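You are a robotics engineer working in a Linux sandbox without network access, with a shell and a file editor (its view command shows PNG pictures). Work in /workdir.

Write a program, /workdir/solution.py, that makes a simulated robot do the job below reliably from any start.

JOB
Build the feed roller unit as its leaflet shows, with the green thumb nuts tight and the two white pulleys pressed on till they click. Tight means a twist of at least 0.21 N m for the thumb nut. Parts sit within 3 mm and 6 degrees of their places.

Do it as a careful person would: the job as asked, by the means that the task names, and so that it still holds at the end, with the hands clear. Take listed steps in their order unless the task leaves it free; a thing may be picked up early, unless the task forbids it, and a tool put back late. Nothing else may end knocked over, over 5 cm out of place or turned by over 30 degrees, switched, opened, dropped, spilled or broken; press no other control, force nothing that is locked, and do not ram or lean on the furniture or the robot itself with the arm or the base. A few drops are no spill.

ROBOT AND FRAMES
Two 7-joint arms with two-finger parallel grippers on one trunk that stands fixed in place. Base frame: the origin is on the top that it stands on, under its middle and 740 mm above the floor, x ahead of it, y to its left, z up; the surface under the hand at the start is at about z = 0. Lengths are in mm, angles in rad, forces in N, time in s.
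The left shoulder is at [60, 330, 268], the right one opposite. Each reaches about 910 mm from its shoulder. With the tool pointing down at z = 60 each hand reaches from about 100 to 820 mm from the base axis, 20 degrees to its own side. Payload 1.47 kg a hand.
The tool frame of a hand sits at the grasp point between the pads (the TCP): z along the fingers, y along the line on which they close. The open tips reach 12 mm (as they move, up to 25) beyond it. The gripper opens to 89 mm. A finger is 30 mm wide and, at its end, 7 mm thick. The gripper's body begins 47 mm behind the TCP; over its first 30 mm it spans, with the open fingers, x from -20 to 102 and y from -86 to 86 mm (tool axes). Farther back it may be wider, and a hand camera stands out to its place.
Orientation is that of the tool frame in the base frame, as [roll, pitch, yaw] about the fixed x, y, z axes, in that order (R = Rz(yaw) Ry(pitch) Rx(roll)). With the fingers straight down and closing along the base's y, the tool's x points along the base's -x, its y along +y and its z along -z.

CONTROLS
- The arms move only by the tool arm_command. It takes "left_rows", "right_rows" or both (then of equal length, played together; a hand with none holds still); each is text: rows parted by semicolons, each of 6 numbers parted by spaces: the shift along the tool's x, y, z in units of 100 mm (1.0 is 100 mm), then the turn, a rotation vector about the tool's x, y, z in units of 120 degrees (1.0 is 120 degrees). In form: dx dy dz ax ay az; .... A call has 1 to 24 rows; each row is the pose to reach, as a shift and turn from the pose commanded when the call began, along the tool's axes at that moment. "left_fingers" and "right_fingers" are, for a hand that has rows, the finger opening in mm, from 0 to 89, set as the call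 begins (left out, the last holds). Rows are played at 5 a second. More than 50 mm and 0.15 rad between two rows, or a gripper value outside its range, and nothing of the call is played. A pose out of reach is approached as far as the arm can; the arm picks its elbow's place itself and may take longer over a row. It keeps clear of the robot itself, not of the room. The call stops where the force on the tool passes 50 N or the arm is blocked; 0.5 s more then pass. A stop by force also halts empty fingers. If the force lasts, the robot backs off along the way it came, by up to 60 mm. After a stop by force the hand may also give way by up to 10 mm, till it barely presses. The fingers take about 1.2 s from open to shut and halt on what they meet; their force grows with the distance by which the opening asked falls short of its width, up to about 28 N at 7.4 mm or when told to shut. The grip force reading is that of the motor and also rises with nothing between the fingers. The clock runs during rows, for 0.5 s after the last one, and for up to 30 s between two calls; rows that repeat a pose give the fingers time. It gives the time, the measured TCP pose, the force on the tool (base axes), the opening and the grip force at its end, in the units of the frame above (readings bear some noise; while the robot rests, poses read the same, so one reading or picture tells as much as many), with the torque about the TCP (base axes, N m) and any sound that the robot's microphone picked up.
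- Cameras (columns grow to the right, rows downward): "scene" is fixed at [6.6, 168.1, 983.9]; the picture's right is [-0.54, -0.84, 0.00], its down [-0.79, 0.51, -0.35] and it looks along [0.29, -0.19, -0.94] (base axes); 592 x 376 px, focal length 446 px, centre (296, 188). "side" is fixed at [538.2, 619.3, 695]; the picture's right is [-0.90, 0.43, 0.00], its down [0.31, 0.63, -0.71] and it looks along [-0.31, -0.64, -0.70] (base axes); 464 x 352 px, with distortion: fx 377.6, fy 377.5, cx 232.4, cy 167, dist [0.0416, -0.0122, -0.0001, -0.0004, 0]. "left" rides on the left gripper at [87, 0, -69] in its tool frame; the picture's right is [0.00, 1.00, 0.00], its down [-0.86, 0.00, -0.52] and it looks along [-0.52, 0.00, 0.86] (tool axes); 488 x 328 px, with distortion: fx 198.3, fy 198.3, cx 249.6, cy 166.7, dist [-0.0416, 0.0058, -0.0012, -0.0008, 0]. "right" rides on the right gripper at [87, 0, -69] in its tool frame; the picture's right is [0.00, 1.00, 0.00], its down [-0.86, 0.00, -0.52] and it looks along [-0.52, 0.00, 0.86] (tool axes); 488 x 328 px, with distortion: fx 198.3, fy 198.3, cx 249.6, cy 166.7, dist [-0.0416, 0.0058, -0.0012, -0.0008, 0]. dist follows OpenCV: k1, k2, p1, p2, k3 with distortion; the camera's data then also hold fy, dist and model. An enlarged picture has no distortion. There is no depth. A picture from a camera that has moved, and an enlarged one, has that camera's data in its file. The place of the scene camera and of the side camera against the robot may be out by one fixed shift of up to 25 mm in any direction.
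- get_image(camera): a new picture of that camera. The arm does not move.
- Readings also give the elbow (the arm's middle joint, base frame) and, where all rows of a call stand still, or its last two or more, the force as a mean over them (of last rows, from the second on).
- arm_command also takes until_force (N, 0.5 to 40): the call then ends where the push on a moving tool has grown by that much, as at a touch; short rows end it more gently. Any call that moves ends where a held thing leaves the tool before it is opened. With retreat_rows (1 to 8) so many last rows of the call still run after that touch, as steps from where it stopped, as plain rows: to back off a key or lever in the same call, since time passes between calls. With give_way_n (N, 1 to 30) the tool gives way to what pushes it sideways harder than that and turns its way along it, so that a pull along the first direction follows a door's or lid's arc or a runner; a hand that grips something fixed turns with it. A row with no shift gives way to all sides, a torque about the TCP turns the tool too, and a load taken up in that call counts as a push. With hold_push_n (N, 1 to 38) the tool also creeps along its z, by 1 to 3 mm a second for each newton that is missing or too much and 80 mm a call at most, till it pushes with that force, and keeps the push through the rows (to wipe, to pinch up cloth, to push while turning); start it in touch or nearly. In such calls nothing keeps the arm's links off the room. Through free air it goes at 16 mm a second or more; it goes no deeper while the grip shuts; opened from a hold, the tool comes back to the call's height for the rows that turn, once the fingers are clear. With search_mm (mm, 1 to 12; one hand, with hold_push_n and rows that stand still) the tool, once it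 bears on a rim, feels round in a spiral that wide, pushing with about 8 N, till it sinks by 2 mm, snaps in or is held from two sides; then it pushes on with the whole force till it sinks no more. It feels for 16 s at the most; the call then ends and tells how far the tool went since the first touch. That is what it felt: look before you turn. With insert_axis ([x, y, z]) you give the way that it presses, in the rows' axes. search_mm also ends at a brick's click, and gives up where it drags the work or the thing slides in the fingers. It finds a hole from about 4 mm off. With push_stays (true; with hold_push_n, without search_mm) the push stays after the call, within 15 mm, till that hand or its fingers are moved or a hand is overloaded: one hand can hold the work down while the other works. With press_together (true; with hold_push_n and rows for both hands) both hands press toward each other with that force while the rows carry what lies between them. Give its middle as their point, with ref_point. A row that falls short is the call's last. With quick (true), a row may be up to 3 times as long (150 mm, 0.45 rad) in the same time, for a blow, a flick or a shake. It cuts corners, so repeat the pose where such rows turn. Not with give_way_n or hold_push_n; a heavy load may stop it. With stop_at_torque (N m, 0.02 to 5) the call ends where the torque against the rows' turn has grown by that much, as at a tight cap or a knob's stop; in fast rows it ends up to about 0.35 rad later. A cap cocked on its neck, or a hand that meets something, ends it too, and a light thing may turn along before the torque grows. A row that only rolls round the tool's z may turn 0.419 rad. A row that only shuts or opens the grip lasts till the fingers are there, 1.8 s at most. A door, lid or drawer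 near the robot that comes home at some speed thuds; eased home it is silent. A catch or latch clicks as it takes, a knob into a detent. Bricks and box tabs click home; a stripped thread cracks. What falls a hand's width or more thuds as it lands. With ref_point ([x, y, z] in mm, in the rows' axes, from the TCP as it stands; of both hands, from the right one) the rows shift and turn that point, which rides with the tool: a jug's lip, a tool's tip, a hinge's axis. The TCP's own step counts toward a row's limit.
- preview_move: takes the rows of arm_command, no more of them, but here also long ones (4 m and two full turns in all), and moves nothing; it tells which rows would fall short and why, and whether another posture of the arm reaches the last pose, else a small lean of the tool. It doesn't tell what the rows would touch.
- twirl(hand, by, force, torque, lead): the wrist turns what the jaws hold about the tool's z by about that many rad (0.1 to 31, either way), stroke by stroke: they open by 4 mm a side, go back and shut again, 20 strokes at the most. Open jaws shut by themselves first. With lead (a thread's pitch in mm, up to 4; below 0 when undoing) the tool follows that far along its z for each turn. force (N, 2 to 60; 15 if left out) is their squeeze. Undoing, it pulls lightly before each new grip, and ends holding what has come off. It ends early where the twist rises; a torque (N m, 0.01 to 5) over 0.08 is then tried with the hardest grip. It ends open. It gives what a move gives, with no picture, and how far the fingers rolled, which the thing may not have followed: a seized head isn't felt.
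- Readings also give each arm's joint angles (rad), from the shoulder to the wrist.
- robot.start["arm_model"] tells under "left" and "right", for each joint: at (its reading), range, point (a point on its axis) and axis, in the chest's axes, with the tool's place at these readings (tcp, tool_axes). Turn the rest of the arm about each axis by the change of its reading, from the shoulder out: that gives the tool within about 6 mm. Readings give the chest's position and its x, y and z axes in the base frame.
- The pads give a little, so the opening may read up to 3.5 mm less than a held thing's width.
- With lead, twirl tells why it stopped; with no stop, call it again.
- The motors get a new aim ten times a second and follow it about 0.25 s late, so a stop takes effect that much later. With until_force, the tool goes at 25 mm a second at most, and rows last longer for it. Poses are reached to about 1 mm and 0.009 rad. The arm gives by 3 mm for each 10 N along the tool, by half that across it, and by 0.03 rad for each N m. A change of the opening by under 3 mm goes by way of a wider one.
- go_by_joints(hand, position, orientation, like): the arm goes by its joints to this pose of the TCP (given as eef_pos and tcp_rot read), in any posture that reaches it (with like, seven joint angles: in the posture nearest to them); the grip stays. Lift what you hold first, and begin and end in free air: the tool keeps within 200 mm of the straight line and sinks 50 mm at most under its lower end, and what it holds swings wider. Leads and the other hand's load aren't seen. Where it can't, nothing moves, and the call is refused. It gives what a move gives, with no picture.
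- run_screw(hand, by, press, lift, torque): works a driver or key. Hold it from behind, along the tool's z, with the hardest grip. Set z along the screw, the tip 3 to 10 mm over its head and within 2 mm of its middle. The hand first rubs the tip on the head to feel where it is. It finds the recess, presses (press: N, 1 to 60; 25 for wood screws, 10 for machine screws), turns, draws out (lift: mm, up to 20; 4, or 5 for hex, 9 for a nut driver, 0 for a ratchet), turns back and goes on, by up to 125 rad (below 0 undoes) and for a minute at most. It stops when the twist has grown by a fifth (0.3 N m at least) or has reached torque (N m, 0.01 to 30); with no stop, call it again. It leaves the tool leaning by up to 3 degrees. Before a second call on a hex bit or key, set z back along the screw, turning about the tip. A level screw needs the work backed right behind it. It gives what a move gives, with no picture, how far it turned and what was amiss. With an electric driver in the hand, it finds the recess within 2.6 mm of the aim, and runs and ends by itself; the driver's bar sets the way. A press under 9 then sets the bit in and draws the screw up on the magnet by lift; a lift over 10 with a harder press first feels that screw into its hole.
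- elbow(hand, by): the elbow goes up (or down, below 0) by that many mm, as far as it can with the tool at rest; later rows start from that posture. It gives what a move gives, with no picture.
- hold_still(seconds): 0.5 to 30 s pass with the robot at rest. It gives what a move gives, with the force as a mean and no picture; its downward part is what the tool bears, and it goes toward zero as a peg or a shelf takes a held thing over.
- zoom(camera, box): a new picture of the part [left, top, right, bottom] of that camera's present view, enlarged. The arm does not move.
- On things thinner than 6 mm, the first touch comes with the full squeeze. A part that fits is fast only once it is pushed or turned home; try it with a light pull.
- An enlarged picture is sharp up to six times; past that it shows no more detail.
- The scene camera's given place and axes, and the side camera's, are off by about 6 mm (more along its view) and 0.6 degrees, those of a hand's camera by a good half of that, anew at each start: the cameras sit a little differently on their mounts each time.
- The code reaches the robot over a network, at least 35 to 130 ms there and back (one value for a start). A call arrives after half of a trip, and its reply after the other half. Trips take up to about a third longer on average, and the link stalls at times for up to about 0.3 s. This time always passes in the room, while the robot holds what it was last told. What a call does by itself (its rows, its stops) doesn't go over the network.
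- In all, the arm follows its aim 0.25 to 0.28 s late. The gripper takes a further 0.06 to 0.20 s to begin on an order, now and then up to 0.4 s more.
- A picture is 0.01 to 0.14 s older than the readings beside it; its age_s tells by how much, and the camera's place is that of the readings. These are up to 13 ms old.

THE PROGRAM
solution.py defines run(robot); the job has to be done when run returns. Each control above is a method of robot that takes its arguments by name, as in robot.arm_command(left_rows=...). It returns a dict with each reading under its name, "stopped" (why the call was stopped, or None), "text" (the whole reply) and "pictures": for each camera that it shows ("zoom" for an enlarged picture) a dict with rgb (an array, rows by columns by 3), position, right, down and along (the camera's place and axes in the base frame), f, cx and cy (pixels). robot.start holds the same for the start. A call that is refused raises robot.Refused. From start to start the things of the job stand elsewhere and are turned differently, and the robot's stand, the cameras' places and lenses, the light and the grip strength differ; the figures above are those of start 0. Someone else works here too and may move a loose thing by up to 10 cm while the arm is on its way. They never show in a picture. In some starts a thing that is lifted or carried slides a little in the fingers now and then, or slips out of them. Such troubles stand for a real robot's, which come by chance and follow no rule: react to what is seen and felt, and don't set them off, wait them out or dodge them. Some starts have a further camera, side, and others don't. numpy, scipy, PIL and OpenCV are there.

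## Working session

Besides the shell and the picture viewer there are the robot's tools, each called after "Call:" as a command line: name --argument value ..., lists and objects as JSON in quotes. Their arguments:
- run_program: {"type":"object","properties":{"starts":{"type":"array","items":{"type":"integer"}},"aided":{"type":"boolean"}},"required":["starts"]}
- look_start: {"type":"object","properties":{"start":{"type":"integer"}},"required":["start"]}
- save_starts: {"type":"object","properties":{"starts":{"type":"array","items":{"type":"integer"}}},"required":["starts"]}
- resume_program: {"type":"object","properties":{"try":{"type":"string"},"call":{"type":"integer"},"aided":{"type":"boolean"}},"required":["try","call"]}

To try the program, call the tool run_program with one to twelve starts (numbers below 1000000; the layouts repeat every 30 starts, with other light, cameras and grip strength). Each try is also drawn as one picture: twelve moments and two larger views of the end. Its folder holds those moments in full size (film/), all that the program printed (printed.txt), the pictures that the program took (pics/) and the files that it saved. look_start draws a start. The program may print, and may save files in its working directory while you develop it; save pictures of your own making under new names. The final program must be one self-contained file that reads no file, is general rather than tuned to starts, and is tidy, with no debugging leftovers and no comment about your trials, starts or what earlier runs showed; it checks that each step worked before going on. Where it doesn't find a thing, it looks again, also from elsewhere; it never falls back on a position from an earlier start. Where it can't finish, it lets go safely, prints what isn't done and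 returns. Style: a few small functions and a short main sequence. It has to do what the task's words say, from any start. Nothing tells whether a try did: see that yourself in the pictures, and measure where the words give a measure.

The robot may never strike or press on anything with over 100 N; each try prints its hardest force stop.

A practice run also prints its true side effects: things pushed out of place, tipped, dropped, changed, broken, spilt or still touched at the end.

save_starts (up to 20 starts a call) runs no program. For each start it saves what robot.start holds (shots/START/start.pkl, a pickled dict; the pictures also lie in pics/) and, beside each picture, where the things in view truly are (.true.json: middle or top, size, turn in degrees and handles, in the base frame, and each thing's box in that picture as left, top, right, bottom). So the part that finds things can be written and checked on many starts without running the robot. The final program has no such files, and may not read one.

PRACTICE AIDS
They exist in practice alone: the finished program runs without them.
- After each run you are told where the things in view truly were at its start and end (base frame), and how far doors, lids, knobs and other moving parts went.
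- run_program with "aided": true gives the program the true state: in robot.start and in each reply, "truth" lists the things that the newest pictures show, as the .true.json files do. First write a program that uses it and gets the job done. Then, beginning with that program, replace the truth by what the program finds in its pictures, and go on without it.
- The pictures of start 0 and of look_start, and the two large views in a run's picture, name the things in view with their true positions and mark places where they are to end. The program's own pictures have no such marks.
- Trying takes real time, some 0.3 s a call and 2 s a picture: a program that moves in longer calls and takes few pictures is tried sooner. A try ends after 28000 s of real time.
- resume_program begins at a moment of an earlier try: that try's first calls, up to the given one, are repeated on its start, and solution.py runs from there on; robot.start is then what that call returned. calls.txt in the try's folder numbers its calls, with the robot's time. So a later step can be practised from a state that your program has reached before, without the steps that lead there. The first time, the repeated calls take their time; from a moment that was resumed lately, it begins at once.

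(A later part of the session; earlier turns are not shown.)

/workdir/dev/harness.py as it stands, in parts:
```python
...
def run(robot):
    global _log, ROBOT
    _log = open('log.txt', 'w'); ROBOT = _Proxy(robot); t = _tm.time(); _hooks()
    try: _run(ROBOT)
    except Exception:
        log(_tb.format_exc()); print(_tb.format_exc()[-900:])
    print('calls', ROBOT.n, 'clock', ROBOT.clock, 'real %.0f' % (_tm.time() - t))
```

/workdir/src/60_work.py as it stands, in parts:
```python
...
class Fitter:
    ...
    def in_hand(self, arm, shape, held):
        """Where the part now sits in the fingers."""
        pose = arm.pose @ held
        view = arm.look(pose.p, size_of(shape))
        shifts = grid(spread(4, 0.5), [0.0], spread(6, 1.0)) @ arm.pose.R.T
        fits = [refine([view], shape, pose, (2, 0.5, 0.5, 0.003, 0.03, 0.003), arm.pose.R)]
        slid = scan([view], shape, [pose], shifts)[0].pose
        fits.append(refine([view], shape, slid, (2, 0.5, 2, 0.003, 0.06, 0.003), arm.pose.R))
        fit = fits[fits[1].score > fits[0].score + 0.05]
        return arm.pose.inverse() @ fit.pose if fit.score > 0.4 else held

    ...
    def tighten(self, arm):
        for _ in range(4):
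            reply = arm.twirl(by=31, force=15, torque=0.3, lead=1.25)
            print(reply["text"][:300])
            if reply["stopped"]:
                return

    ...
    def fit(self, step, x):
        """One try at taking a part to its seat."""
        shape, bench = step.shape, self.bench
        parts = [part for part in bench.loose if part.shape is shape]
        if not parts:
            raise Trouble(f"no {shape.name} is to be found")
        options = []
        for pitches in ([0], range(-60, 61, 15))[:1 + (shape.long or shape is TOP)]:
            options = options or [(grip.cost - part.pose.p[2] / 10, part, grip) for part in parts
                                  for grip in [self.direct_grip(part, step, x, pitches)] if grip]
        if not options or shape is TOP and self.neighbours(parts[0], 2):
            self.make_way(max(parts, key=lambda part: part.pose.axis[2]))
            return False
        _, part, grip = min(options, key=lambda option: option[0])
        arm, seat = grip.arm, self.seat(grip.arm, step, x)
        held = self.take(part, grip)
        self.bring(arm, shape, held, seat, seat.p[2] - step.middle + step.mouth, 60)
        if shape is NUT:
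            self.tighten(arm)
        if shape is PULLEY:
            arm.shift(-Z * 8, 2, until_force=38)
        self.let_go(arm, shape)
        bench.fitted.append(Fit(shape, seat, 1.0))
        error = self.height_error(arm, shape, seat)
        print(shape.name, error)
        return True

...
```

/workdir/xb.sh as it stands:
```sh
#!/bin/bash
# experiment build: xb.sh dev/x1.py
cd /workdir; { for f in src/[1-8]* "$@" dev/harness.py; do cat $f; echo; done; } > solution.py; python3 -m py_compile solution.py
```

```bash
cd /workdir; ls runs | tail -5; for d in runs/016_*; do echo $d; grep -E '^(==|!!|>>|   fits)' $d/log.txt | grep -v 'fits examine' | cut -c1-260 | head -50; done | head -130
```

```text
015_start8
015_start9
016_start0
016_start10
016_start2
runs/016_start0
>> calibrate right
== calibrate -> None cpu2 #64
>> calibrate left
== calibrate -> None cpu2 #93
== examine shaft [362.3 215.6  73. ] t0/0 s0.36 -> shaft [362.7 215.7  73.4] t0/135 s0.70 cpu1 #98
== examine pillar [348.4 326.7  52. ] t0/0 s0.35 -> pillar [350.  327.1  50.9] t0/89 s0.87 cpu1 #102
== examine shaft [ 382. -134.   73.] t0/0 s0.38 -> shaft [ 381.2 -132.3   75.4] t0/82 s0.71 cpu1 #108
== examine pillar [ 382. -246.   52.] t0/0 s0.38 -> pillar [ 381.2 -244.3   51.7] t0/117 s0.88 cpu1 #112
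== hints_in [] 370 -> [pulley [105.4  -2.4  11. ] t0/0 s0.87 | roller [ 367.3 -181.6   15. ] t0/0 s0.80 | pulley [ 446.1 -118.9   11. ] t0/0 s0.78 | roller [425.  297.9  15. ] t0/0 s0.77 | roller [ 119.1 -153.6   15. ] t0/0 s0.77 | nut [385.2   1.8  12. ] t0/0
== examine roller [ 367.3 -181.6   15. ] t0/0 s0.80 -> roller [ 367.7 -182.6   18.9] t0/-77 s0.88 cpu2 #116
== examine bush [ 445.3 -189.4   13.2] t0/0 s0.61 -> bush [ 446.  -189.6    9.3] t0/104 s0.95 cpu1 #120
== examine pulley [ 446.1 -118.9   11. ] t0/0 s0.78 -> pulley [ 445.6 -121.6    7.3] t0/-4 s0.88 cpu1 #124
== examine plate [418.   2.   5.] t0/0 s0.66 -> plate [417.    0.5   4.4] t0/-179 s0.72 cpu1 #128
== examine nut [385.2   1.8  12. ] t0/0 s0.75 -> nut [385.7   1.1  10.1] t14/-163 s0.75 cpu46 #137
== examine sleeve [337.5  -3.7  19. ] t0/0 s0.44 -> sleeve [336.7  -1.7  15. ] t0/94 s0.92 cpu1 #142
== examine sleeve [172.   13.8  19. ] t0/0 s0.64 -> sleeve [168.7  10.3  15.1] t0/165 s0.91 cpu1 #146
== examine nut [145.1  64.3  12. ] t0/0 s0.74 -> nut [141.7  59.9   8.2] t0/-145 s0.77 cpu1 #150
== examine pulley [105.4  -2.4  11. ] t0/0 s0.87 -> pulley [104.7  -2.2   7.4] t0/5 s0.82 cpu1 #154
== examine roller [ 92.9 -80.4  15. ] t0/0 s0.73 -> roller [ 90.8 -75.3  10.1] t0/136 s0.91 cpu1 #160
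== examine roller [ 119.1 -153.6   15. ] t0/0 s0.77 -> roller [ 119.9 -153.5   10.4] t0/80 s0.87 cpu1 #164
== examine bush [  63.4 -160.8   13.2] t0/0 s0.39 -> bush [  61.  -156.1    8.5] t0/-96 s0.82 cpu1 #168
== examine bush [297.1 302.6  13.2] t0/0 s0.57 -> bush [297.8 302.8  16.5] t0/77 s0.91 cpu1 #172
== examine roller [425.  297.9  15. ] t0/0 s0.77 -> roller [425.4 297.4   9.7] t0/-9 s0.92 cpu1 #176
== examine bush [497.1 299.   13.2] t0/0 s0.45 -> bush [499.  298.5   8.6] t0/177 s0.83 cpu1 #180
>> search [262.04  11.18   7.07]
== search -> None cpu0 #180
>> fit bronze bush 17.00
== direct_grip bush [ 446.  -189.6    9.3] t0/104 s0.95 bronze bush 17.00 [0] -> grip 2.8 left pitch 0 tool [ 446.  -189.6   36.3] tilt 0 yaw -12 held [ 0.  0. 27.] cpu1 #180
== direct_grip bush [  61.  -156.1    8.5] t0/-96 s0.82 bronze bush 17.00 [0] -> grip 2.8 left pitch 0 tool [  61.  -156.1   35.5] tilt 0 yaw 0 held [ 0.  0. 27.] cpu0 #180
== direct_grip bush [297.8 302.8  16.5] t0/77 s0.91 bronze bush 17.00 [0] -> grip 3.2 left pitch 0 tool [297.8 302.8  43.5] tilt 0 yaw -120 held [ 0.  0. 27.] cpu1 #180
== direct_grip bush [499.  298.5   8.6] t0/177 s0.83 bronze bush 17.00 [0] -> grip 2.9 left pitch 0 tool [499.  298.5  35.6] tilt 0 yaw 96 held [ 0.  0. 27.] cpu0 #180
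>> take bush [297.8 302.8  16.5] t0/77 s0.91 grip 3.2 left pitch 0 tool [297.8 302.8  43.5] tilt 0 yaw -120 held [ 0.  0. 27.]
   fits take [bush [297.7 302.9  16.5] t0/77 s0.89]
== take -> [ 0.5  0.  27.9] ax[  0.    0.  -57.3] cpu0 #188
>> bring left bronze bush [ 0.5  0.  27.9] ax[  0.    0.  -57.3] [262.   28.2  14.8] ax[ 0.   0.  57.3] 15.07 60
   fits in_hand [bush [264.8  29.1  43.8] t0/-93 s0.60 | bush [260.9  32.2  38.1] t1/141 s0.45]
runs/016_start10
>> calibrate right
== calibrate -> None cpu2 #63
>> calibrate left
== calibrate -> None cpu2 #90
== examine shaft [382. -32.  73.] t0/0 s0.38 -> shaft [380.2 -31.5  73.8] t0/-46 s0.67 cpu1 #94
== examine shaft [380. 252.  73.] t0/0 s0.38 -> shaft [380.2 252.5  74. ] t0/-118 s0.71 cpu1 #98
== examine pillar [380. 364.  52.] t0/0 s0.38 -> pillar [380.3 364.6  51.4] t0/-83 s0.87 cpu0 #102
== examine pillar [ 382. -144.   52.] t0/0 s0.38 -> pillar [ 381.9 -143.3   52.7] t0/49 s0.79 cpu1 #108
== hints_in [] 370 -> [roller [529.  359.1  15. ] t0/0 s0.81 | sleeve [ 303.2 -130.2   19. ] t0/0 s0.78 | nut [143.8 420.1  12. ] t0/0 s0.78 | roller [ 42.1 216.9  15. ] t0/0 s0.77 | pulley [177.6  89.5  11. ] t0/0 s0.74 | sleeve [200.2 325.4  19. ] t0/0 s0.74
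== examine sleeve [ 303.2 -130.2   19. ] t0/0 s0.78 -> sleeve [ 302.3 -132.7   24.1] t0/-30 s0.94 cpu1 #112
== examine pulley [300.  -88.7  11. ] t0/0 s0.71 -> pulley [299.4 -89.7  15.6] t0/13 s0.89 cpu1 #116
== examine bush [330.2  14.7  13.2] t0/0 s0.58 -> bush [331.2  13.1   9.7] t0/-125 s0.77 cpu1 #120
== examine roller [189.1  26.9  15. ] t0/0 s0.74 -> roller [188.9  23.   12.2] t0/-11 s0.83 cpu2 #124
== examine pulley [177.6  89.5  11. ] t0/0 s0.74 -> pulley [176.7  86.4   7.7] t0/-8 s0.94 cpu1 #128
== examine roller [ 42.1 216.9  15. ] t0/0 s0.77 -> roller [ 41.3 216.1   9.8] t0/-153 s0.70 cpu2 #137
== examine sleeve [200.2 325.4  19. ] t0/0 s0.74 -> sleeve [204.7 324.3  24.5] t0/-65 s0.69 cpu1 #144
== examine nut [143.8 420.1  12. ] t0/0 s0.78 -> None cpu1 #153
== examine nut [128.  432.6  18.8] t90/-15 s0.24 -> None cpu1 #159
== examine nut [ 510.4 -146.4   12. ] t0/0 s0.22 -> None cpu5 #207
== examine nut [ 518.2 -159.9   12. ] t0/0 s0.72 -> None cpu5 #255
== examine bush [440.4 281.6  13.2] t0/0 s0.68 -> bush [442.2 282.7  10.7] t0/-120 s0.88 cpu1 #261
== examine roller [529.  359.1  15. ] t0/0 s0.81 -> roller [531.1 359.8  10.6] t0/2 s0.87 cpu1 #269
== examine bush [454.  166.4  13.2] t0/0 s0.57 -> bush [451.  167.2   9.5] t0/-138 s0.89 cpu1 #273
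== examine plate [362. 128.   5.] t0/0 s0.88 -> plate [362.4 127.6   3.8] t0/-103 s0.81 cpu2 #277
== examine bush [115.3 -58.4  13.2] t0/0 s0.63 -> bush [112.7 -60.    9. ] t0/17 s0.79 cpu1 #281
== examine roller [ 188.9 -141.7   15. ] t0/0 s0.74 -> roller [ 186.8 -143.6   18.1] t0/-69 s0.81 cpu1 #285
>> search [260.18 110.8    6.74]
== hints_in [] 450 -> [] cpu1 #287
== hints_in [] 450 -> [nut [ 515.8 -155.2   12. ] t0/0 s0.52] cpu0 #289
== hints_in [] 450 -> [nut [144.9 419.8  12. ] t0/0 s0.76] cpu1 #291
== hints_in [] 450 -> [] cpu1 #293
== hints_in [] 450 -> [] cpu1 #300
== hints_in [] 450 -> [nut [ 515.7 -155.8   12. ] t0/0 s0.51] cpu2 #302
== hints_in [] 450 -> [nut [144.1 421.4  12. ] t0/0 s0.77] cpu2 #305
== hints_in [] 450 -> [] cpu1 #311
== hints_in [] 450 -> [nut [140.3 424.7  12. ] t0/0 s0.69 | nut [128.6 435.   18.8] t90/-30 s0.26] cpu2 #313
== hints_in [] 550 -> [nut [ 512.6 -152.2   12. ] t0/0 s0.69] cpu2 #315
== examine nut [ 512.6 -152.2   12. ] t0/0 s0.69 -> nut [ 518.2 -156.2    9.3] t0/-28 s0.75 cpu1 #320
== hints_in [] 550 -> [] cpu4 #322
== hints_in [] 550 -> [] cpu3 #325
== hints_in [] 550 -> [] cpu3 #327
== hints_in [] 550 -> [] cpu2 #338
== hints_in [] 550 -> [] cpu3 #340
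== hints_in [] 550 -> [nut [143.1 422.9  12. ] t0/0 s0.70] cpu3 #343
== examine nut [143.1 422.9  12. ] t0/0 s0.70 -> nut [141.9 420.7   6.9] t0/-92 s0.78 cpu1 #347
== search -> None cpu38 #347
>> fit bronze bush 17.00
== direct_grip bush [331.2  13.1   9.7] t0/-125 s0.77 bronze bush 17.00 [0] -> grip 4.4 left pitch 0 tool [331.2  13.1  37.7] tilt 0 yaw -12 held [ 0.  0. 28.] cpu1 #347
== direct_grip bush [442.2 282.7  10.7] t0/-120 s0.88 bronze bush 17.00 [0] -> grip 3.2 left pitch 0 tool [442.2 282.7  37.7] tilt 0 yaw 84 held [ 0.  0. 27.] cpu0 #347
== direct_grip bush [451.  167.2   9.5] t0/-138 s0.89 bronze bush 17.00 [0] -> grip 3.4 right pitch 0 tool [451.  167.2  36.5] tilt 0 yaw -180 held [ 0.  0. 27.] cpu1 #347
runs/016_start2
>> calibrate right
== calibrate -> None cpu2 #62
>> calibrate left
== calibrate -> None cpu2 #89
== examine pillar [382.  62.  52.] t0/0 s0.38 -> pillar [382.   63.1  50.8] t0/-31 s0.89 cpu1 #94
== examine shaft [382. -50.  73.] t0/0 s0.38 -> shaft [381.5 -47.2  75.4] t0/-75 s0.68 cpu1 #100
== examine shaft [ 382. -332.   73.] t0/0 s0.38 -> shaft [ 381.7 -331.3   75. ] t0/-49 s0.66 cpu1 #104
== examine pillar [ 382. -444.   52.] t0/0 s0.38 -> pillar [ 381.8 -443.3   52.6] t0/122 s0.68 cpu1 #108
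== hints_in [] 370 -> [pulley [418.3 -99.7  11. ] t0/0 s0.79 | sleeve [ 153.9 -524.9   19. ] t0/0 s0.76 | nut [352.2  16.7  12. ] t0/0 s0.74 | bush [106.1   5.3  13.2] t0/0 s0.69 | pulley [ 184.8 -234.4   11. ] t0/0 s0.66 | nut [ 430.9 -501.2   12. ] t0/0 s0.6
== examine roller [ 424.4 -418.8   15. ] t0/0 s0.45 -> roller [ 424.4 -417.2   11.2] t0/71 s0.78 cpu2 #112
== examine nut [ 430.9 -501.2   12. ] t0/0 s0.65 -> nut [ 431.4 -499.2    8.7] t0/-144 s0.74 cpu1 #116
== examine roller [ 422.9 -267.8   15. ] t0/0 s0.60 -> roller [ 423.3 -268.8   10.9] t0/28 s0.90 cpu1 #120
== examine plate [ 358. -210.    5.] t0/0 s0.80 -> plate [ 358.2 -209.6    4.7] t0/75 s0.67 cpu1 #124
== examine roller [ 402.1 -153.4   15. ] t0/0 s0.55 -> roller [ 401.6 -151.9   11. ] t0/106 s0.90 cpu1 #128
== examine pulley [418.3 -99.7  11. ] t0/0 s0.79 -> pulley [417.7 -99.5   8. ] t0/2 s0.89 cpu1 #132
== examine roller [ 343.8 -100.5   15. ] t0/0 s0.48 -> roller [ 341.9 -101.3   11.2] t0/20 s0.61 cpu62 #141
== examine nut [352.2  16.7  12. ] t0/0 s0.74 -> nut [351.8  15.8  16.4] t0/-74 s0.74 cpu1 #146
== examine bush [249.2 162.3  13.2] t0/0 s0.59 -> bush [247.9 162.7   9.4] t0/-50 s0.77 cpu1 #150
== examine bush [106.1   5.3  13.2] t0/0 s0.69 -> bush [105.8   7.1   9.3] t0/70 s0.82 cpu1 #154
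== examine sleeve [ 153.9 -524.9   19. ] t0/0 s0.76 -> sleeve [ 152.7 -525.7   15.2] t0/102 s0.75 cpu1 #158
== examine pulley [ 184.8 -234.4   11. ] t0/0 s0.66 -> pulley [ 184.1 -236.2    5. ] t0/104 s0.79 cpu1 #166
== examine bush [ 102.6 -152.4   13.2] t0/0 s0.64 -> bush [ 103.2 -154.5    8.4] t0/165 s0.84 cpu1 #170
== examine sleeve [ 76.9 -94.6  19. ] t0/0 s0.59 -> sleeve [ 74.7 -93.5  14.1] t0/-24 s0.88 cpu0 #174
== examine bush [  87.1 -219.6   13.2] t0/0 s0.60 -> bush [  86.8 -222.5    9.1] t0/-179 s0.84 cpu1 #180
>> search [ 262.13 -190.94    6.83]
== search -> None cpu0 #180
>> fit bronze bush 17.00
== direct_grip bush [247.9 162.7   9.4] t0/-50 s0.77 bronze bush 17.00 [0] -> grip 2.9 left pitch 0 tool [247.9 162.7  36.4] tilt 0 yaw -48 held [ 0.  0. 27.] cpu1 #180
== direct_grip bush [105.8   7.1   9.3] t0/70 s0.82 bronze bush 17.00 [0] -> grip 2.7 left pitch 0 tool [105.8   7.2  36.3] tilt 0 yaw -0 held [ 0.  0. 27.] cpu1 #180
== direct_grip bush [ 103.2 -154.5    8.4] t0/165 s0.84 bronze bush 17.00 [0] -> grip 2.7 left pitch 0 tool [ 103.2 -154.5   35.4] tilt 0 yaw 168 held [ 0.  0. 27.] cpu0 #180
== direct_grip bush [  86.8 -222.5    9.1] t0/-179 s0.84 bronze bush 17.00 [0] -> None cpu0 #180
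>> take bush [105.8   7.1   9.3] t0/70 s0.82 grip 2.7 left pitch 0 tool [105.8   7.2  36.3] tilt 0 yaw -0 held [ 0.  0. 27.]
   fits take [bush [107.1   5.5   9.3] t0/70 s0.82]
== take -> [ 0.3  0.  26.8] ax[  0.    0.  -57.3] cpu0 #188
>> bring left bronze bush [ 0.3  0.  26.8] ax[  0.    0.  -57.3] [ 262.1 -173.9   14.6] ax[ 0.   0.  57.3] 14.83 60
   fits in_hand [bush [ 262.  -174.    43.2] t0/44 s0.81 | bush [ 258.8 -170.8   38.6] t0/-22 s0.52]
```

```bash
cd /workdir; sed -i 's/fit = fits\[fits\[1\].score > fits\[0\].score + 0.05\]/fit = fits[int(fits[1].score > fits[0].score + 0.05)]/' src/60_work.py; sed -i 's/print(_tb.format_exc()\[-900:\])/print(_tb.format_exc()[-400:])/' dev/harness.py; sed -i 's/            print(reply\["text"\]\[:300\])/            log(reply["text"][:900])/; s/        print(shape.name, error)/        log("HEIGHT", shape.name, error)/' src/60_work.py; ./xb.sh; cat runs/016_start0/calls.txt | tail -5; grep -n "examine nut \[ 510" -B52 runs/016_start10/log.txt | cut -c1-230 | head -30
```

```text
188 421.4 s arm_command
189 423.3 s arm_command
190 426.7 s go_by_joints
191 428.7 s arm_command
192 428.9 s zoom
185-  #157 go_by_joints hand=right position=[124.17 198.39 212.75] orientation=[ 3.14 -0.63  2.09] REFUSED it found no way there; nothing moved
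186-  #158 arm_command right_rows=1:[ 4.71  0.   -6.48  0.    0.    0.  ] -> t278 p [223.3, 405.0, 176.2] F [0.2, 0.5, -0.6] T [-0.01, 0.01, -0.01] w 89.0 0.1  
187-  #159 go_by_joints hand=right position=[176.74 209.57 321.24] orientation=[ 3.14  0.42 -2.36] REFUSED it found no way there; nothing moved
188-== examine nut [128.  432.6  18.8] t90/-15 s0.24 -> None cpu1 #159
189-  #160 arm_command right_rows=2:[ 19.1    0.   -26.28   0.     0.     0.  ] -> t279 p [223.3, 405.1, 177.6] F [0.2, -0.1, -0.7] T [0.01, 0.01, -0.01] w 89.0 0.0  {'right hand out of reach, approached as far as the arm can': 'r
190-  #161 arm_command right_rows=1:[ 12.19   0.09 -16.83   0.     0.     0.  ] -> t280 p [223.2, 405.1, 177.5] F [0.2, 0.4, 0.3] T [0.0, -0.04, 0.04] w 89.0 0.1  {'right hand out of reach, approached as far as the arm can': 'row 
191-  #162 arm_command right_rows=1:[ 12.25   0.1  -16.91   0.     0.     0.  ] -> t281 p [223.3, 405.0, 177.5] F [-0.4, 0.2, -0.2] T [0.04, 0.01, 0.0] w 89.0 0.0  {'right hand out of reach, approached as far as the arm can': 'row
192-  #163 arm_command right_rows=1:[ 12.25   0.1  -16.91   0.     0.     0.  ] -> t281 p [223.2, 405.0, 177.5] F [0.5, 0.0, -0.5] T [0.02, 0.01, 0.04] w 89.0 0.1  {'right hand out of reach, approached as far as the arm can': 'row
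193-  #164 arm_command right_rows=1:[ 12.25   0.1  -16.91   0.     0.     0.  ] -> t282 p [223.2, 405.0, 177.5] F [0.2, 0.0, 0.6] T [0.03, 0.0, 0.01] w 89.0 0.1  {'right hand out of reach, approached as far as the arm can': 'row 1
194-  #165 arm_command right_rows=1:[ 12.25   0.1  -16.91   0.     0.     0.  ] -> t283 p [223.3, 405.0, 177.5] F [-0.3, -0.4, 0.0] T [0.0, 0.02, 0.0] w 89.0 0.1  {'right hand out of reach, approached as far as the arm can': 'row 
195-  #166 arm_command right_rows=1:[ 12.25   0.1  -16.91   0.     0.     0.  ] -> t284 p [223.2, 405.1, 177.5] F [0.3, -0.6, 0.3] T [0.01, -0.01, 0.03] w 89.0 0.0  {'right hand out of reach, approached as far as the arm can': 'ro
196-  #167 arm_command right_rows=1:[ 12.25   0.1  -16.91   0.     0.     0.  ] -> t285 p [223.3, 405.0, 177.5] F [-0.1, 0.2, -0.3] T [0.05, 0.0, 0.0] w 89.0 0.0  {'right hand out of reach, approached as far as the arm can': 'row 
197-  #168 arm_command right_rows=1:[ 12.25   0.1  -16.91   0.     0.     0.  ] -> t286 p [223.2, 405.0, 177.5] F [0.0, 0.4, -0.2] T [0.01, 0.0, 0.02] w 89.0 0.1  {'right hand out of reach, approached as far as the arm can': 'row 
198-  #169 arm_command right_rows=1:[ 12.25   0.1  -16.91   0.     0.     0.  ] -> t287 p [223.3, 405.0, 177.5] F [0.3, 0.2, 0.3] T [0.05, 0.0, -0.01] w 89.0 0.1  {'right hand out of reach, approached as far as the arm can': 'row 
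199-  #170 arm_command right_rows=1:[ 12.25   0.1  -16.91   0.     0.     0.  ] -> t288 p [223.2, 405.0, 177.5] F [-0.1, 0.1, 0.2] T [0.01, 0.0, 0.0] w 89.0 0.0  {'right hand out of reach, approached as far as the arm can': 'row 1
200-  #171 arm_command right_rows=1:[ 12.25   0.1  -16.91   0.     0.     0.  ] -> t288 p [223.2, 405.0, 177.5] F [0.2, 0.6, -0.2] T [-0.01, 0.0, 0.0] w 89.0 0.2  {'right hand out of reach, approached as far as the arm can': 'row 
201-  #172 arm_command right_rows=1:[ 12.25   0.1  -16.91   0.     0.     0.  ] -> t289 p [223.3, 405.0, 177.5] F [0.8, -0.9, -0.8] T [-0.02, 0.01, 0.02] w 89.0 0.1  {'right hand out of reach, approached as far as the arm can': 'r
202-  #173 arm_command right_rows=2:[ 26.8    0.21 -36.99   0.     0.     0.  ] -> t290 p [223.2, 405.1, 177.5] F [0.6, -0.6, 0.2] T [-0.01, -0.01, 0.01] w 89.0 0.1  {'right hand out of reach, approached as far as the arm can': 'r
203-  #174 arm_command right_rows=1:[ 12.25   0.1  -16.91   0.     0.     0.  ] -> t291 p [223.3, 405.0, 177.5] F [-0.7, 0.0, 0.1] T [0.0, 0.02, -0.03] w 89.0 0.1  {'right hand out of reach, approached as far as the arm can': 'row
204-  #175 arm_command right_rows=1:[ 13.09   0.1  -18.06   0.     0.     0.  ] -> t292 p [223.2, 405.0, 177.5] F [-0.1, -1.1, 0.1] T [0.04, -0.01, -0.02] w 89.0 0.1  {'right hand out of reach, approached as far as the arm can': '
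205-  #176 arm_command right_rows=1:[ 12.25   0.1  -16.91   0.     0.     0.  ] -> t293 p [223.2, 405.0, 177.5] F [-1.0, 0.4, -0.2] T [0.0, 0.02, -0.01] w 89.0 0.0  {'right hand out of reach, approached as far as the arm can': 'ro
206-  #177 arm_command right_rows=1:[ 13.08   0.1  -18.06   0.     0.     0.  ] -> t294 p [223.3, 405.0, 177.5] F [0.5, -0.8, 0.0] T [-0.01, -0.02, 0.03] w 89.0 0.1  {'right hand out of reach, approached as far as the arm can': 'r
207-  #178 arm_command right_rows=1:[ 12.25   0.1  -16.91   0.     0.     0.  ] -> t294 p [223.2, 405.1, 177.5] F [0.8, 0.6, -0.6] T [0.02, 0.01, 0.01] w 89.0 0.1  {'right hand out of reach, approached as far as the arm can': 'row
208-  #179 arm_command right_rows=1:[ 13.09   0.1  -18.07   0.     0.     0.  ] -> t295 p [223.3, 405.0, 177.5] F [-0.1, 0.1, 0.0] T [-0.02, 0.0, 0.0] w 89.0 0.1  {'right hand out of reach, approached as far as the arm can': 'row 
209-  #180 arm_command right_rows=1:[ 12.25   0.1  -16.91   0.     0.     0.  ] -> t296 p [223.2, 405.1, 177.5] F [0.3, -0.4, 0.4] T [0.0, 0.0, -0.01] w 89.0 0.0  {'right hand out of reach, approached as far as the arm can': 'row 
210-  #181 arm_command right_rows=1:[ 13.09   0.1  -18.07   0.     0.     0.  ] -> t297 p [223.3, 405.0, 177.5] F [0.3, 0.9, -0.1] T [-0.05, -0.01, -0.02] w 89.0 0.1  {'right hand out of reach, approached as far as the arm can': '
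211-  #182 arm_command right_rows=1:[ 12.25   0.1  -16.91   0.     0.     0.  ] -> t298 p [223.2, 405.0, 177.5] F [0.1, -0.1, -0.3] T [0.01, 0.0, 0.0] w 89.0 0.0  {'right hand out of reach, approached as far as the arm can': 'row 
212-  #183 arm_command right_rows=1:[ 13.08   0.1  -18.06   0.     0.     0.  ] -> t299 p [223.2, 405.0, 177.5] F [-0.1, -0.6, -0.3] T [0.0, -0.02, -0.01] w 89.0 0.1  {'right hand out of reach, approached as far as the arm can': '
213-  #184 arm_command right_rows=1:[ 12.25   0.1  -16.91   0.     0.     0.  ] -> t300 p [223.3, 405.0, 177.5] F [-0.1, -0.1, 0.1] T [0.01, -0.02, 0.01] w 89.0 0.0  {'right hand out of reach, approached as far as the arm can': 'r
214-  #185 arm_command right_rows=1:[ 16.02   0.12 -22.11   0.     0.     0.  ] -> t300 p [223.2, 405.1, 177.5] F [0.2, 0.5, 0.0] T [0.05, -0.02, 0.0] w 89.0 0.1  {'right hand out of reach, approached as far as the arm can': 'row 
```

```bash
cd /workdir; grep -E '#(14[4-9]|15[0-7]|24[5-9]|25[0-8]) ' runs/016_start10/log.txt | cut -c1-420
```

```text
  #144 zoom camera=right box=[149  82 244 146]
  #145 go_by_joints hand=right position=[ 81.29 178.42 239.35] orientation=[ 3.14 -0.63  2.09] REFUSED it found no way there; nothing moved
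  #146 go_by_joints hand=right position=[ 74.31 175.44 239.35] orientation=[ 3.14 -0.63  1.83] REFUSED it found no way there; nothing moved
  #147 go_by_joints hand=right position=[254.3  376.21 174.32] orientation=[ 3.14 -0.42  2.36] -> t274 p [253.9, 375.8, 174.0] F [-0.3, 0.1, 0.5] T [0.01, 0.02, 0.02] w 89.0 0.1  
  #148 arm_command right_rows=1:[-0.65  0.    1.47  0.    0.    0.  ] -> t274 p [253.9, 375.8, 173.1] F [0.2, -0.3, -0.3] T [0.01, -0.03, -0.02] w 89.0 0.2  
  #149 zoom camera=right box=[166  64 260 127]
  #150 go_by_joints hand=right position=[141.23 191.06 209.35] orientation=[ 3.14 -0.63  2.36] REFUSED it found no way there; nothing moved
  #151 go_by_joints hand=right position=[135.26 186.38 209.35] orientation=[ 3.14 -0.63  2.09] REFUSED it found no way there; nothing moved
  #152 go_by_joints hand=right position=[180.05 191.96 296.23] orientation=[ 3.14  0.21 -2.36] REFUSED it found no way there; nothing moved
  #153 go_by_joints hand=right position=[185.84 197.75 317.84] orientation=[ 3.14  0.42 -2.36] REFUSED it found no way there; nothing moved
  #154 go_by_joints hand=right position=[ 63.1  186.26 242.75] orientation=[ 3.14 -0.63  1.83] REFUSED it found no way there; nothing moved
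  #155 go_by_joints hand=right position=[223.51 405.58 167.75] orientation=[ 3.14 -0.63  2.36] -> t276 p [223.8, 405.1, 168.3] F [-0.2, 0.9, -0.2] T [0.0, -0.01, -0.03] w 89.0 0.1  
  #156 zoom camera=right box=[167 108 258 170]
  #157 go_by_joints hand=right position=[124.17 198.39 212.75] orientation=[ 3.14 -0.63  2.09] REFUSED it found no way there; nothing moved
  #245 arm_command right_rows=2:[ 29.18   0.22 -40.28   0.     0.     0.  ] -> t353 p [223.2, 405.0, 177.5] F [1.1, 1.3, 0.6] T [0.0, -0.03, 0.0] w 89.0 0.0  {'right hand out of reach, approached as far as the arm can': 'row 1 (row 1: the arm would meet the other arm; short by 25.0 mm and 0.0 rad)'}
  #246 arm_command right_rows=2:[ 31.85   0.25 -43.96   0.     0.     0.  ] -> t354 p [223.2, 405.1, 177.5] F [-0.1, -0.1, -0.1] T [-0.03, -0.01, 0.01] w 89.0 0.0  {'right hand out of reach, approached as far as the arm can': 'row 1 (row 1: the arm would meet the other arm; short by 27.0 mm and 0.0 rad)'}
  #247 arm_command right_rows=2:[ 23.87   0.18 -32.94   0.     0.     0.  ] -> t355 p [223.3, 405.0, 177.5] F [0.2, -0.4, 0.5] T [0.04, -0.02, 0.01] w 89.0 0.0  {'right hand out of reach, approached as far as the arm can': 'row 1 (row 1: the arm would meet the other arm; short by 20.0 mm and 0.0 rad)'}
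  #248 arm_command right_rows=2:[ 31.86   0.25 -43.97   0.     0.     0.  ] -> t356 p [223.2, 405.0, 177.5] F [-0.1, 0.7, 0.1] T [-0.01, 0.01, -0.01] w 89.0 0.1  {'right hand out of reach, approached as far as the arm can': 'row 1 (row 1: the arm would meet the other arm; short by 27.0 mm and 0.0 rad)'}
  #249 arm_command right_rows=2:[ 23.85   0.18 -32.92   0.     0.     0.  ] -> t357 p [223.2, 405.0, 177.5] F [0.1, 0.1, -0.6] T [0.01, 0.03, 0.01] w 89.0 0.1  {'right hand out of reach, approached as far as the arm can': 'row 1 (row 1: the arm would meet the other arm; short by 21.0 mm and 0.0 rad)'}
  #250 arm_command right_rows=2:[ 31.85   0.25 -43.96   0.     0.     0.  ] -> t358 p [223.3, 405.0, 177.5] F [0.0, 0.3, 0.3] T [0.01, -0.02, -0.03] w 89.0 0.0  {'right hand out of reach, approached as far as the arm can': 'row 1 (row 1: the arm would meet the other arm; short by 27.0 mm and 0.0 rad)'}
  #251 arm_command right_rows=2:[ 23.86   0.18 -32.93   0.     0.     0.  ] -> t359 p [223.2, 405.1, 177.5] F [-0.7, -1.2, -0.3] T [0.01, -0.01, 0.02] w 89.0 0.0  {'right hand out of reach, approached as far as the arm can': 'row 1 (row 1: the arm would meet the other arm; short by 21.0 mm and 0.0 rad)'}
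  #252 arm_command right_rows=2:[ 31.86   0.25 -43.98   0.     0.     0.  ] -> t360 p [223.3, 405.0, 177.5] F [0.0, 0.2, -0.5] T [0.0, 0.02, 0.0] w 89.0 0.2  {'right hand out of reach, approached as far as the arm can': 'row 1 (row 1: the arm would meet the other arm; short by 27.0 mm and 0.0 rad)'}
  #253 arm_command right_rows=2:[ 23.86   0.18 -32.93   0.     0.     0.  ] -> t360 p [223.2, 405.0, 177.5] F [1.4, -0.1, 0.8] T [0.02, 0.03, -0.01] w 89.0 0.1  {'right hand out of reach, approached as far as the arm can': 'row 1 (row 1: the arm would meet the other arm; short by 21.0 mm and 0.0 rad)'}
  #254 arm_command right_rows=2:[ 23.85   0.18 -32.92   0.     0.     0.  ] -> t361 p [223.2, 405.1, 177.5] F [0.2, -1.1, -0.1] T [0.01, 0.0, 0.01] w 89.0 0.1  {'right hand out of reach, approached as far as the arm can': 'row 1 (row 1: the arm would meet the other arm; short by 20.0 mm and 0.0 rad)'}
  #255 arm_command right_rows=2:[ 31.86   0.25 -43.98   0.     0.     0.  ] -> t362 p [223.3, 405.0, 177.5] F [0.6, 0.1, -0.2] T [0.01, 0.0, 0.0] w 89.0 0.1  {'right hand out of reach, approached as far as the arm can': 'row 1 (row 1: the arm would meet the other arm; short by 27.0 mm and 0.0 rad)'}
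  #256 arm_command right_rows=6:[  89.47    0.69 -123.49    0.      0.      0.  ] -> t363 p [223.2, 405.1, 177.5] F [0.7, 0.4, -0.1] T [0.0, 0.01, -0.01] w 89.0 0.1  {'right hand out of reach, approached as far as the arm can': 'row 1 (row 1: the arm would meet the other arm; short by 25.0 mm and 0.0 rad)'}
  #257 go_by_joints hand=right position=[ 130. -680.  400.] orientation=[-3.14  0.   -1.4 ] -> t367 p [129.5, -680.2, 399.8] F [0.1, -0.6, 0.2] T [0.0, 0.02, 0.0] w 89.0 0.0  
  #258 go_by_joints hand=left position=[427.16 271.07 203.13] orientation=[3.14 0.   1.31] -> t370 p [427.8, 270.9, 203.2] F [-0.3, -0.6, 0.2] T [0.02, 0.0, 0.02] w 88.9 0.0  
```

Call:
run_program --starts '[0,2]'

```text
start 0: the program ran to its end; ended at 1504 s after 669 calls; force stops 0; side effects: none; picture: runs/017_start0/film.png
truly, at the start (base frame, mm): bronze bush middle [297.0, 302.0, 17.0], turned -136.0 degrees; roller shaft middle [362.0, 215.0, 75.0], turned 97.0 degrees; feed roller middle [90.0, -76.0, 11.0], turned 118.0 degrees; feed roller middle [425.0, 296.0, 11.0], turned -56.0 degrees; short sleeve middle [169.0, 11.0, 15.0], turned -66.0 degrees; long pillar middle [349.0, 326.0, 52.0], turned 97.0 degrees; bronze bush middle [499.0, 297.0, 9.0], turned 177.0 degrees; bronze bush middle [446.0, -189.0, 9.0], turned -150.0 degrees; roller shaft middle [382.0, -132.0, 75.0], turned 90.0 degrees; feed roller middle [119.0, -155.0, 11.0], turned 10.0 degrees; feed roller middle [368.0, -182.0, 19.0], turned -15.0 degrees; short sleeve middle [337.0, -1.0, 15.0], turned -16.0 degrees; long pillar middle [382.0, -244.0, 52.0], turned 90.0 degrees; bronze bush middle [61.0, -157.0, 9.0], turned -7.0 degrees; top plate middle [417.0, 1.0, 5.0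], turned -75.0 degrees; thumb nut middle [142.0, 60.0, 8.0], turned -105.0 degrees
truly, at the end (base frame, mm): bronze bush middle [256.0, 26.0, 16.0], turned -63.0 degrees; roller shaft middle [252.0, -7.0, 73.0], turned 33.0 degrees; feed roller middle [259.0, 27.0, 88.0], turned 104.0 degrees; feed roller middle [252.0, -7.0, 88.0], turned -147.0 degrees; short sleeve middle [258.0, 27.0, 62.0], turned -127.0 degrees; long pillar middle [260.0, 75.0, 60.0], turned -21.0 degrees; bronze bush middle [499.0, 297.0, 9.0], turned 177.0 degrees; bronze bush middle [253.0, -7.0, 16.0], turned 128.0 degrees; roller shaft middle [258.0, 27.0, 73.0], turned -40.0 degrees; feed roller middle [253.0, -8.0, 36.0], turned 96.0 degrees; feed roller middle [257.0, 27.0, 36.0], turned -43.0 degrees; short sleeve middle [252.0, -8.0, 62.0], turned -114.0 degrees; long pillar middle [266.0, -50.0, 60.0], turned 45.0 degrees; bronze bush middle [61.0, -157.0, 9.0], turned -7.0 degrees; top plate middle [264.0, 11.0, 131.0], turned -92.0 degrees; thumb nut middle [142.0, 60.0, 8.0], turned -105.0 degrees
the feed roller is not where it was
the top plate does not go in
no top plate is to be found
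^^^^^^^^^^^^^^^^^^^^^^^^^^^^^^^^
  File "solution.py", line 845, in observe
    if self.travel(arm, pose):
       ~~~~~~~~~~~^^^^^^^^^^^
  File "solution.py", line 809, in travel
    self.park(self.active)
    ~~~~~~~~~^^^^^^^^^^^^^
  File "solution.py", line 822, in park
    raise Trouble(f"the {arm.side} arm cannot get out of the way")
<run_path>.Trouble: the right arm cannot get out of the way

calls 669 clock 1502.5 real 1545

start 2: the program ran to its end; ended at 1370 s after 554 calls; force stops 0; side effects: none; picture: runs/017_start2/film.png
truly, at the start (base frame, mm): bronze bush middle [106.0, 6.0, 9.0], turned 62.0 degrees; roller shaft middle [382.0, -48.0, 75.0], turned 90.0 degrees; feed roller middle [402.0, -152.0, 11.0], turned -179.0 degrees; feed roller middle [342.0, -102.0, 11.0], turned -171.0 degrees; short sleeve middle [74.0, -92.0, 15.0], turned 143.0 degrees; long pillar middle [381.0, 64.0, 52.0], turned 90.0 degrees; bronze bush middle [248.0, 162.0, 9.0], turned 4.0 degrees; bronze bush middle [103.0, -154.0, 9.0], turned 131.0 degrees; roller shaft middle [382.0, -332.0, 75.0], turned 90.0 degrees; feed roller middle [424.0, -418.0, 11.0], turned -109.0 degrees; feed roller middle [423.0, -269.0, 11.0], turned -107.0 degrees; short sleeve middle [153.0, -526.0, 15.0], turned -137.0 degrees; long pillar middle [382.0, -444.0, 52.0], turned 90.0 degrees; bronze bush middle [86.0, -221.0, 9.0], turned 134.0 degrees; top plate middle [358.0, -210.0, 5.0], turned -92.0 degrees; thumb nut middle [352.0, 15.0, 16.0], turned 125.0 degrees
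truly, at the end (base frame, mm): bronze bush middle [261.0, -173.0, 16.0], turned 19.0 degrees; roller shaft middle [261.0, -173.0, 73.0], turned 13.0 degrees; feed roller middle [262.0, -173.0, 88.0], turned -136.0 degrees; feed roller middle [262.0, -207.0, 88.0], turned -173.0 degrees; short sleeve middle [261.0, -173.0, 62.0], turned -106.0 degrees; long pillar middle [261.0, -256.0, 60.0], turned -24.0 degrees; bronze bush middle [262.0, -173.0, 114.0], turned 45.0 degrees; bronze bush middle [262.0, -207.0, 16.0], turned -131.0 degrees; roller shaft middle [262.0, -207.0, 73.0], turned 85.0 degrees; feed roller middle [261.0, -173.0, 36.0], turned -71.0 degrees; feed roller middle [262.0, -207.0, 36.0], turned -154.0 degrees; short sleeve middle [261.0, -207.0, 62.0], turned -44.0 degrees; long pillar middle [262.0, -124.0, 60.0], turned 132.0 degrees; bronze bush middle [86.0, -221.0, 9.0], turned 134.0 degrees; top plate middle [262.0, -190.0, 109.0], turned -90.0 degrees; thumb nut middle [261.0, -124.0, 122.0], turned -99.0 degrees
the top plate is not in the fingers
the left arm cannot get over the bronze bush
the left arm cannot get over the bronze bush
the left arm cannot get over the bronze bush
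the left arm cannot get over the bronze bush
the left arm cannot get over the bronze bush
the left arm cannot get over the bronze bush
the left arm cannot get over the bronze bush
the left arm cannot get over the bronze bush
not done bronze bush
calls 554 clock 1351.7 real 1277
```

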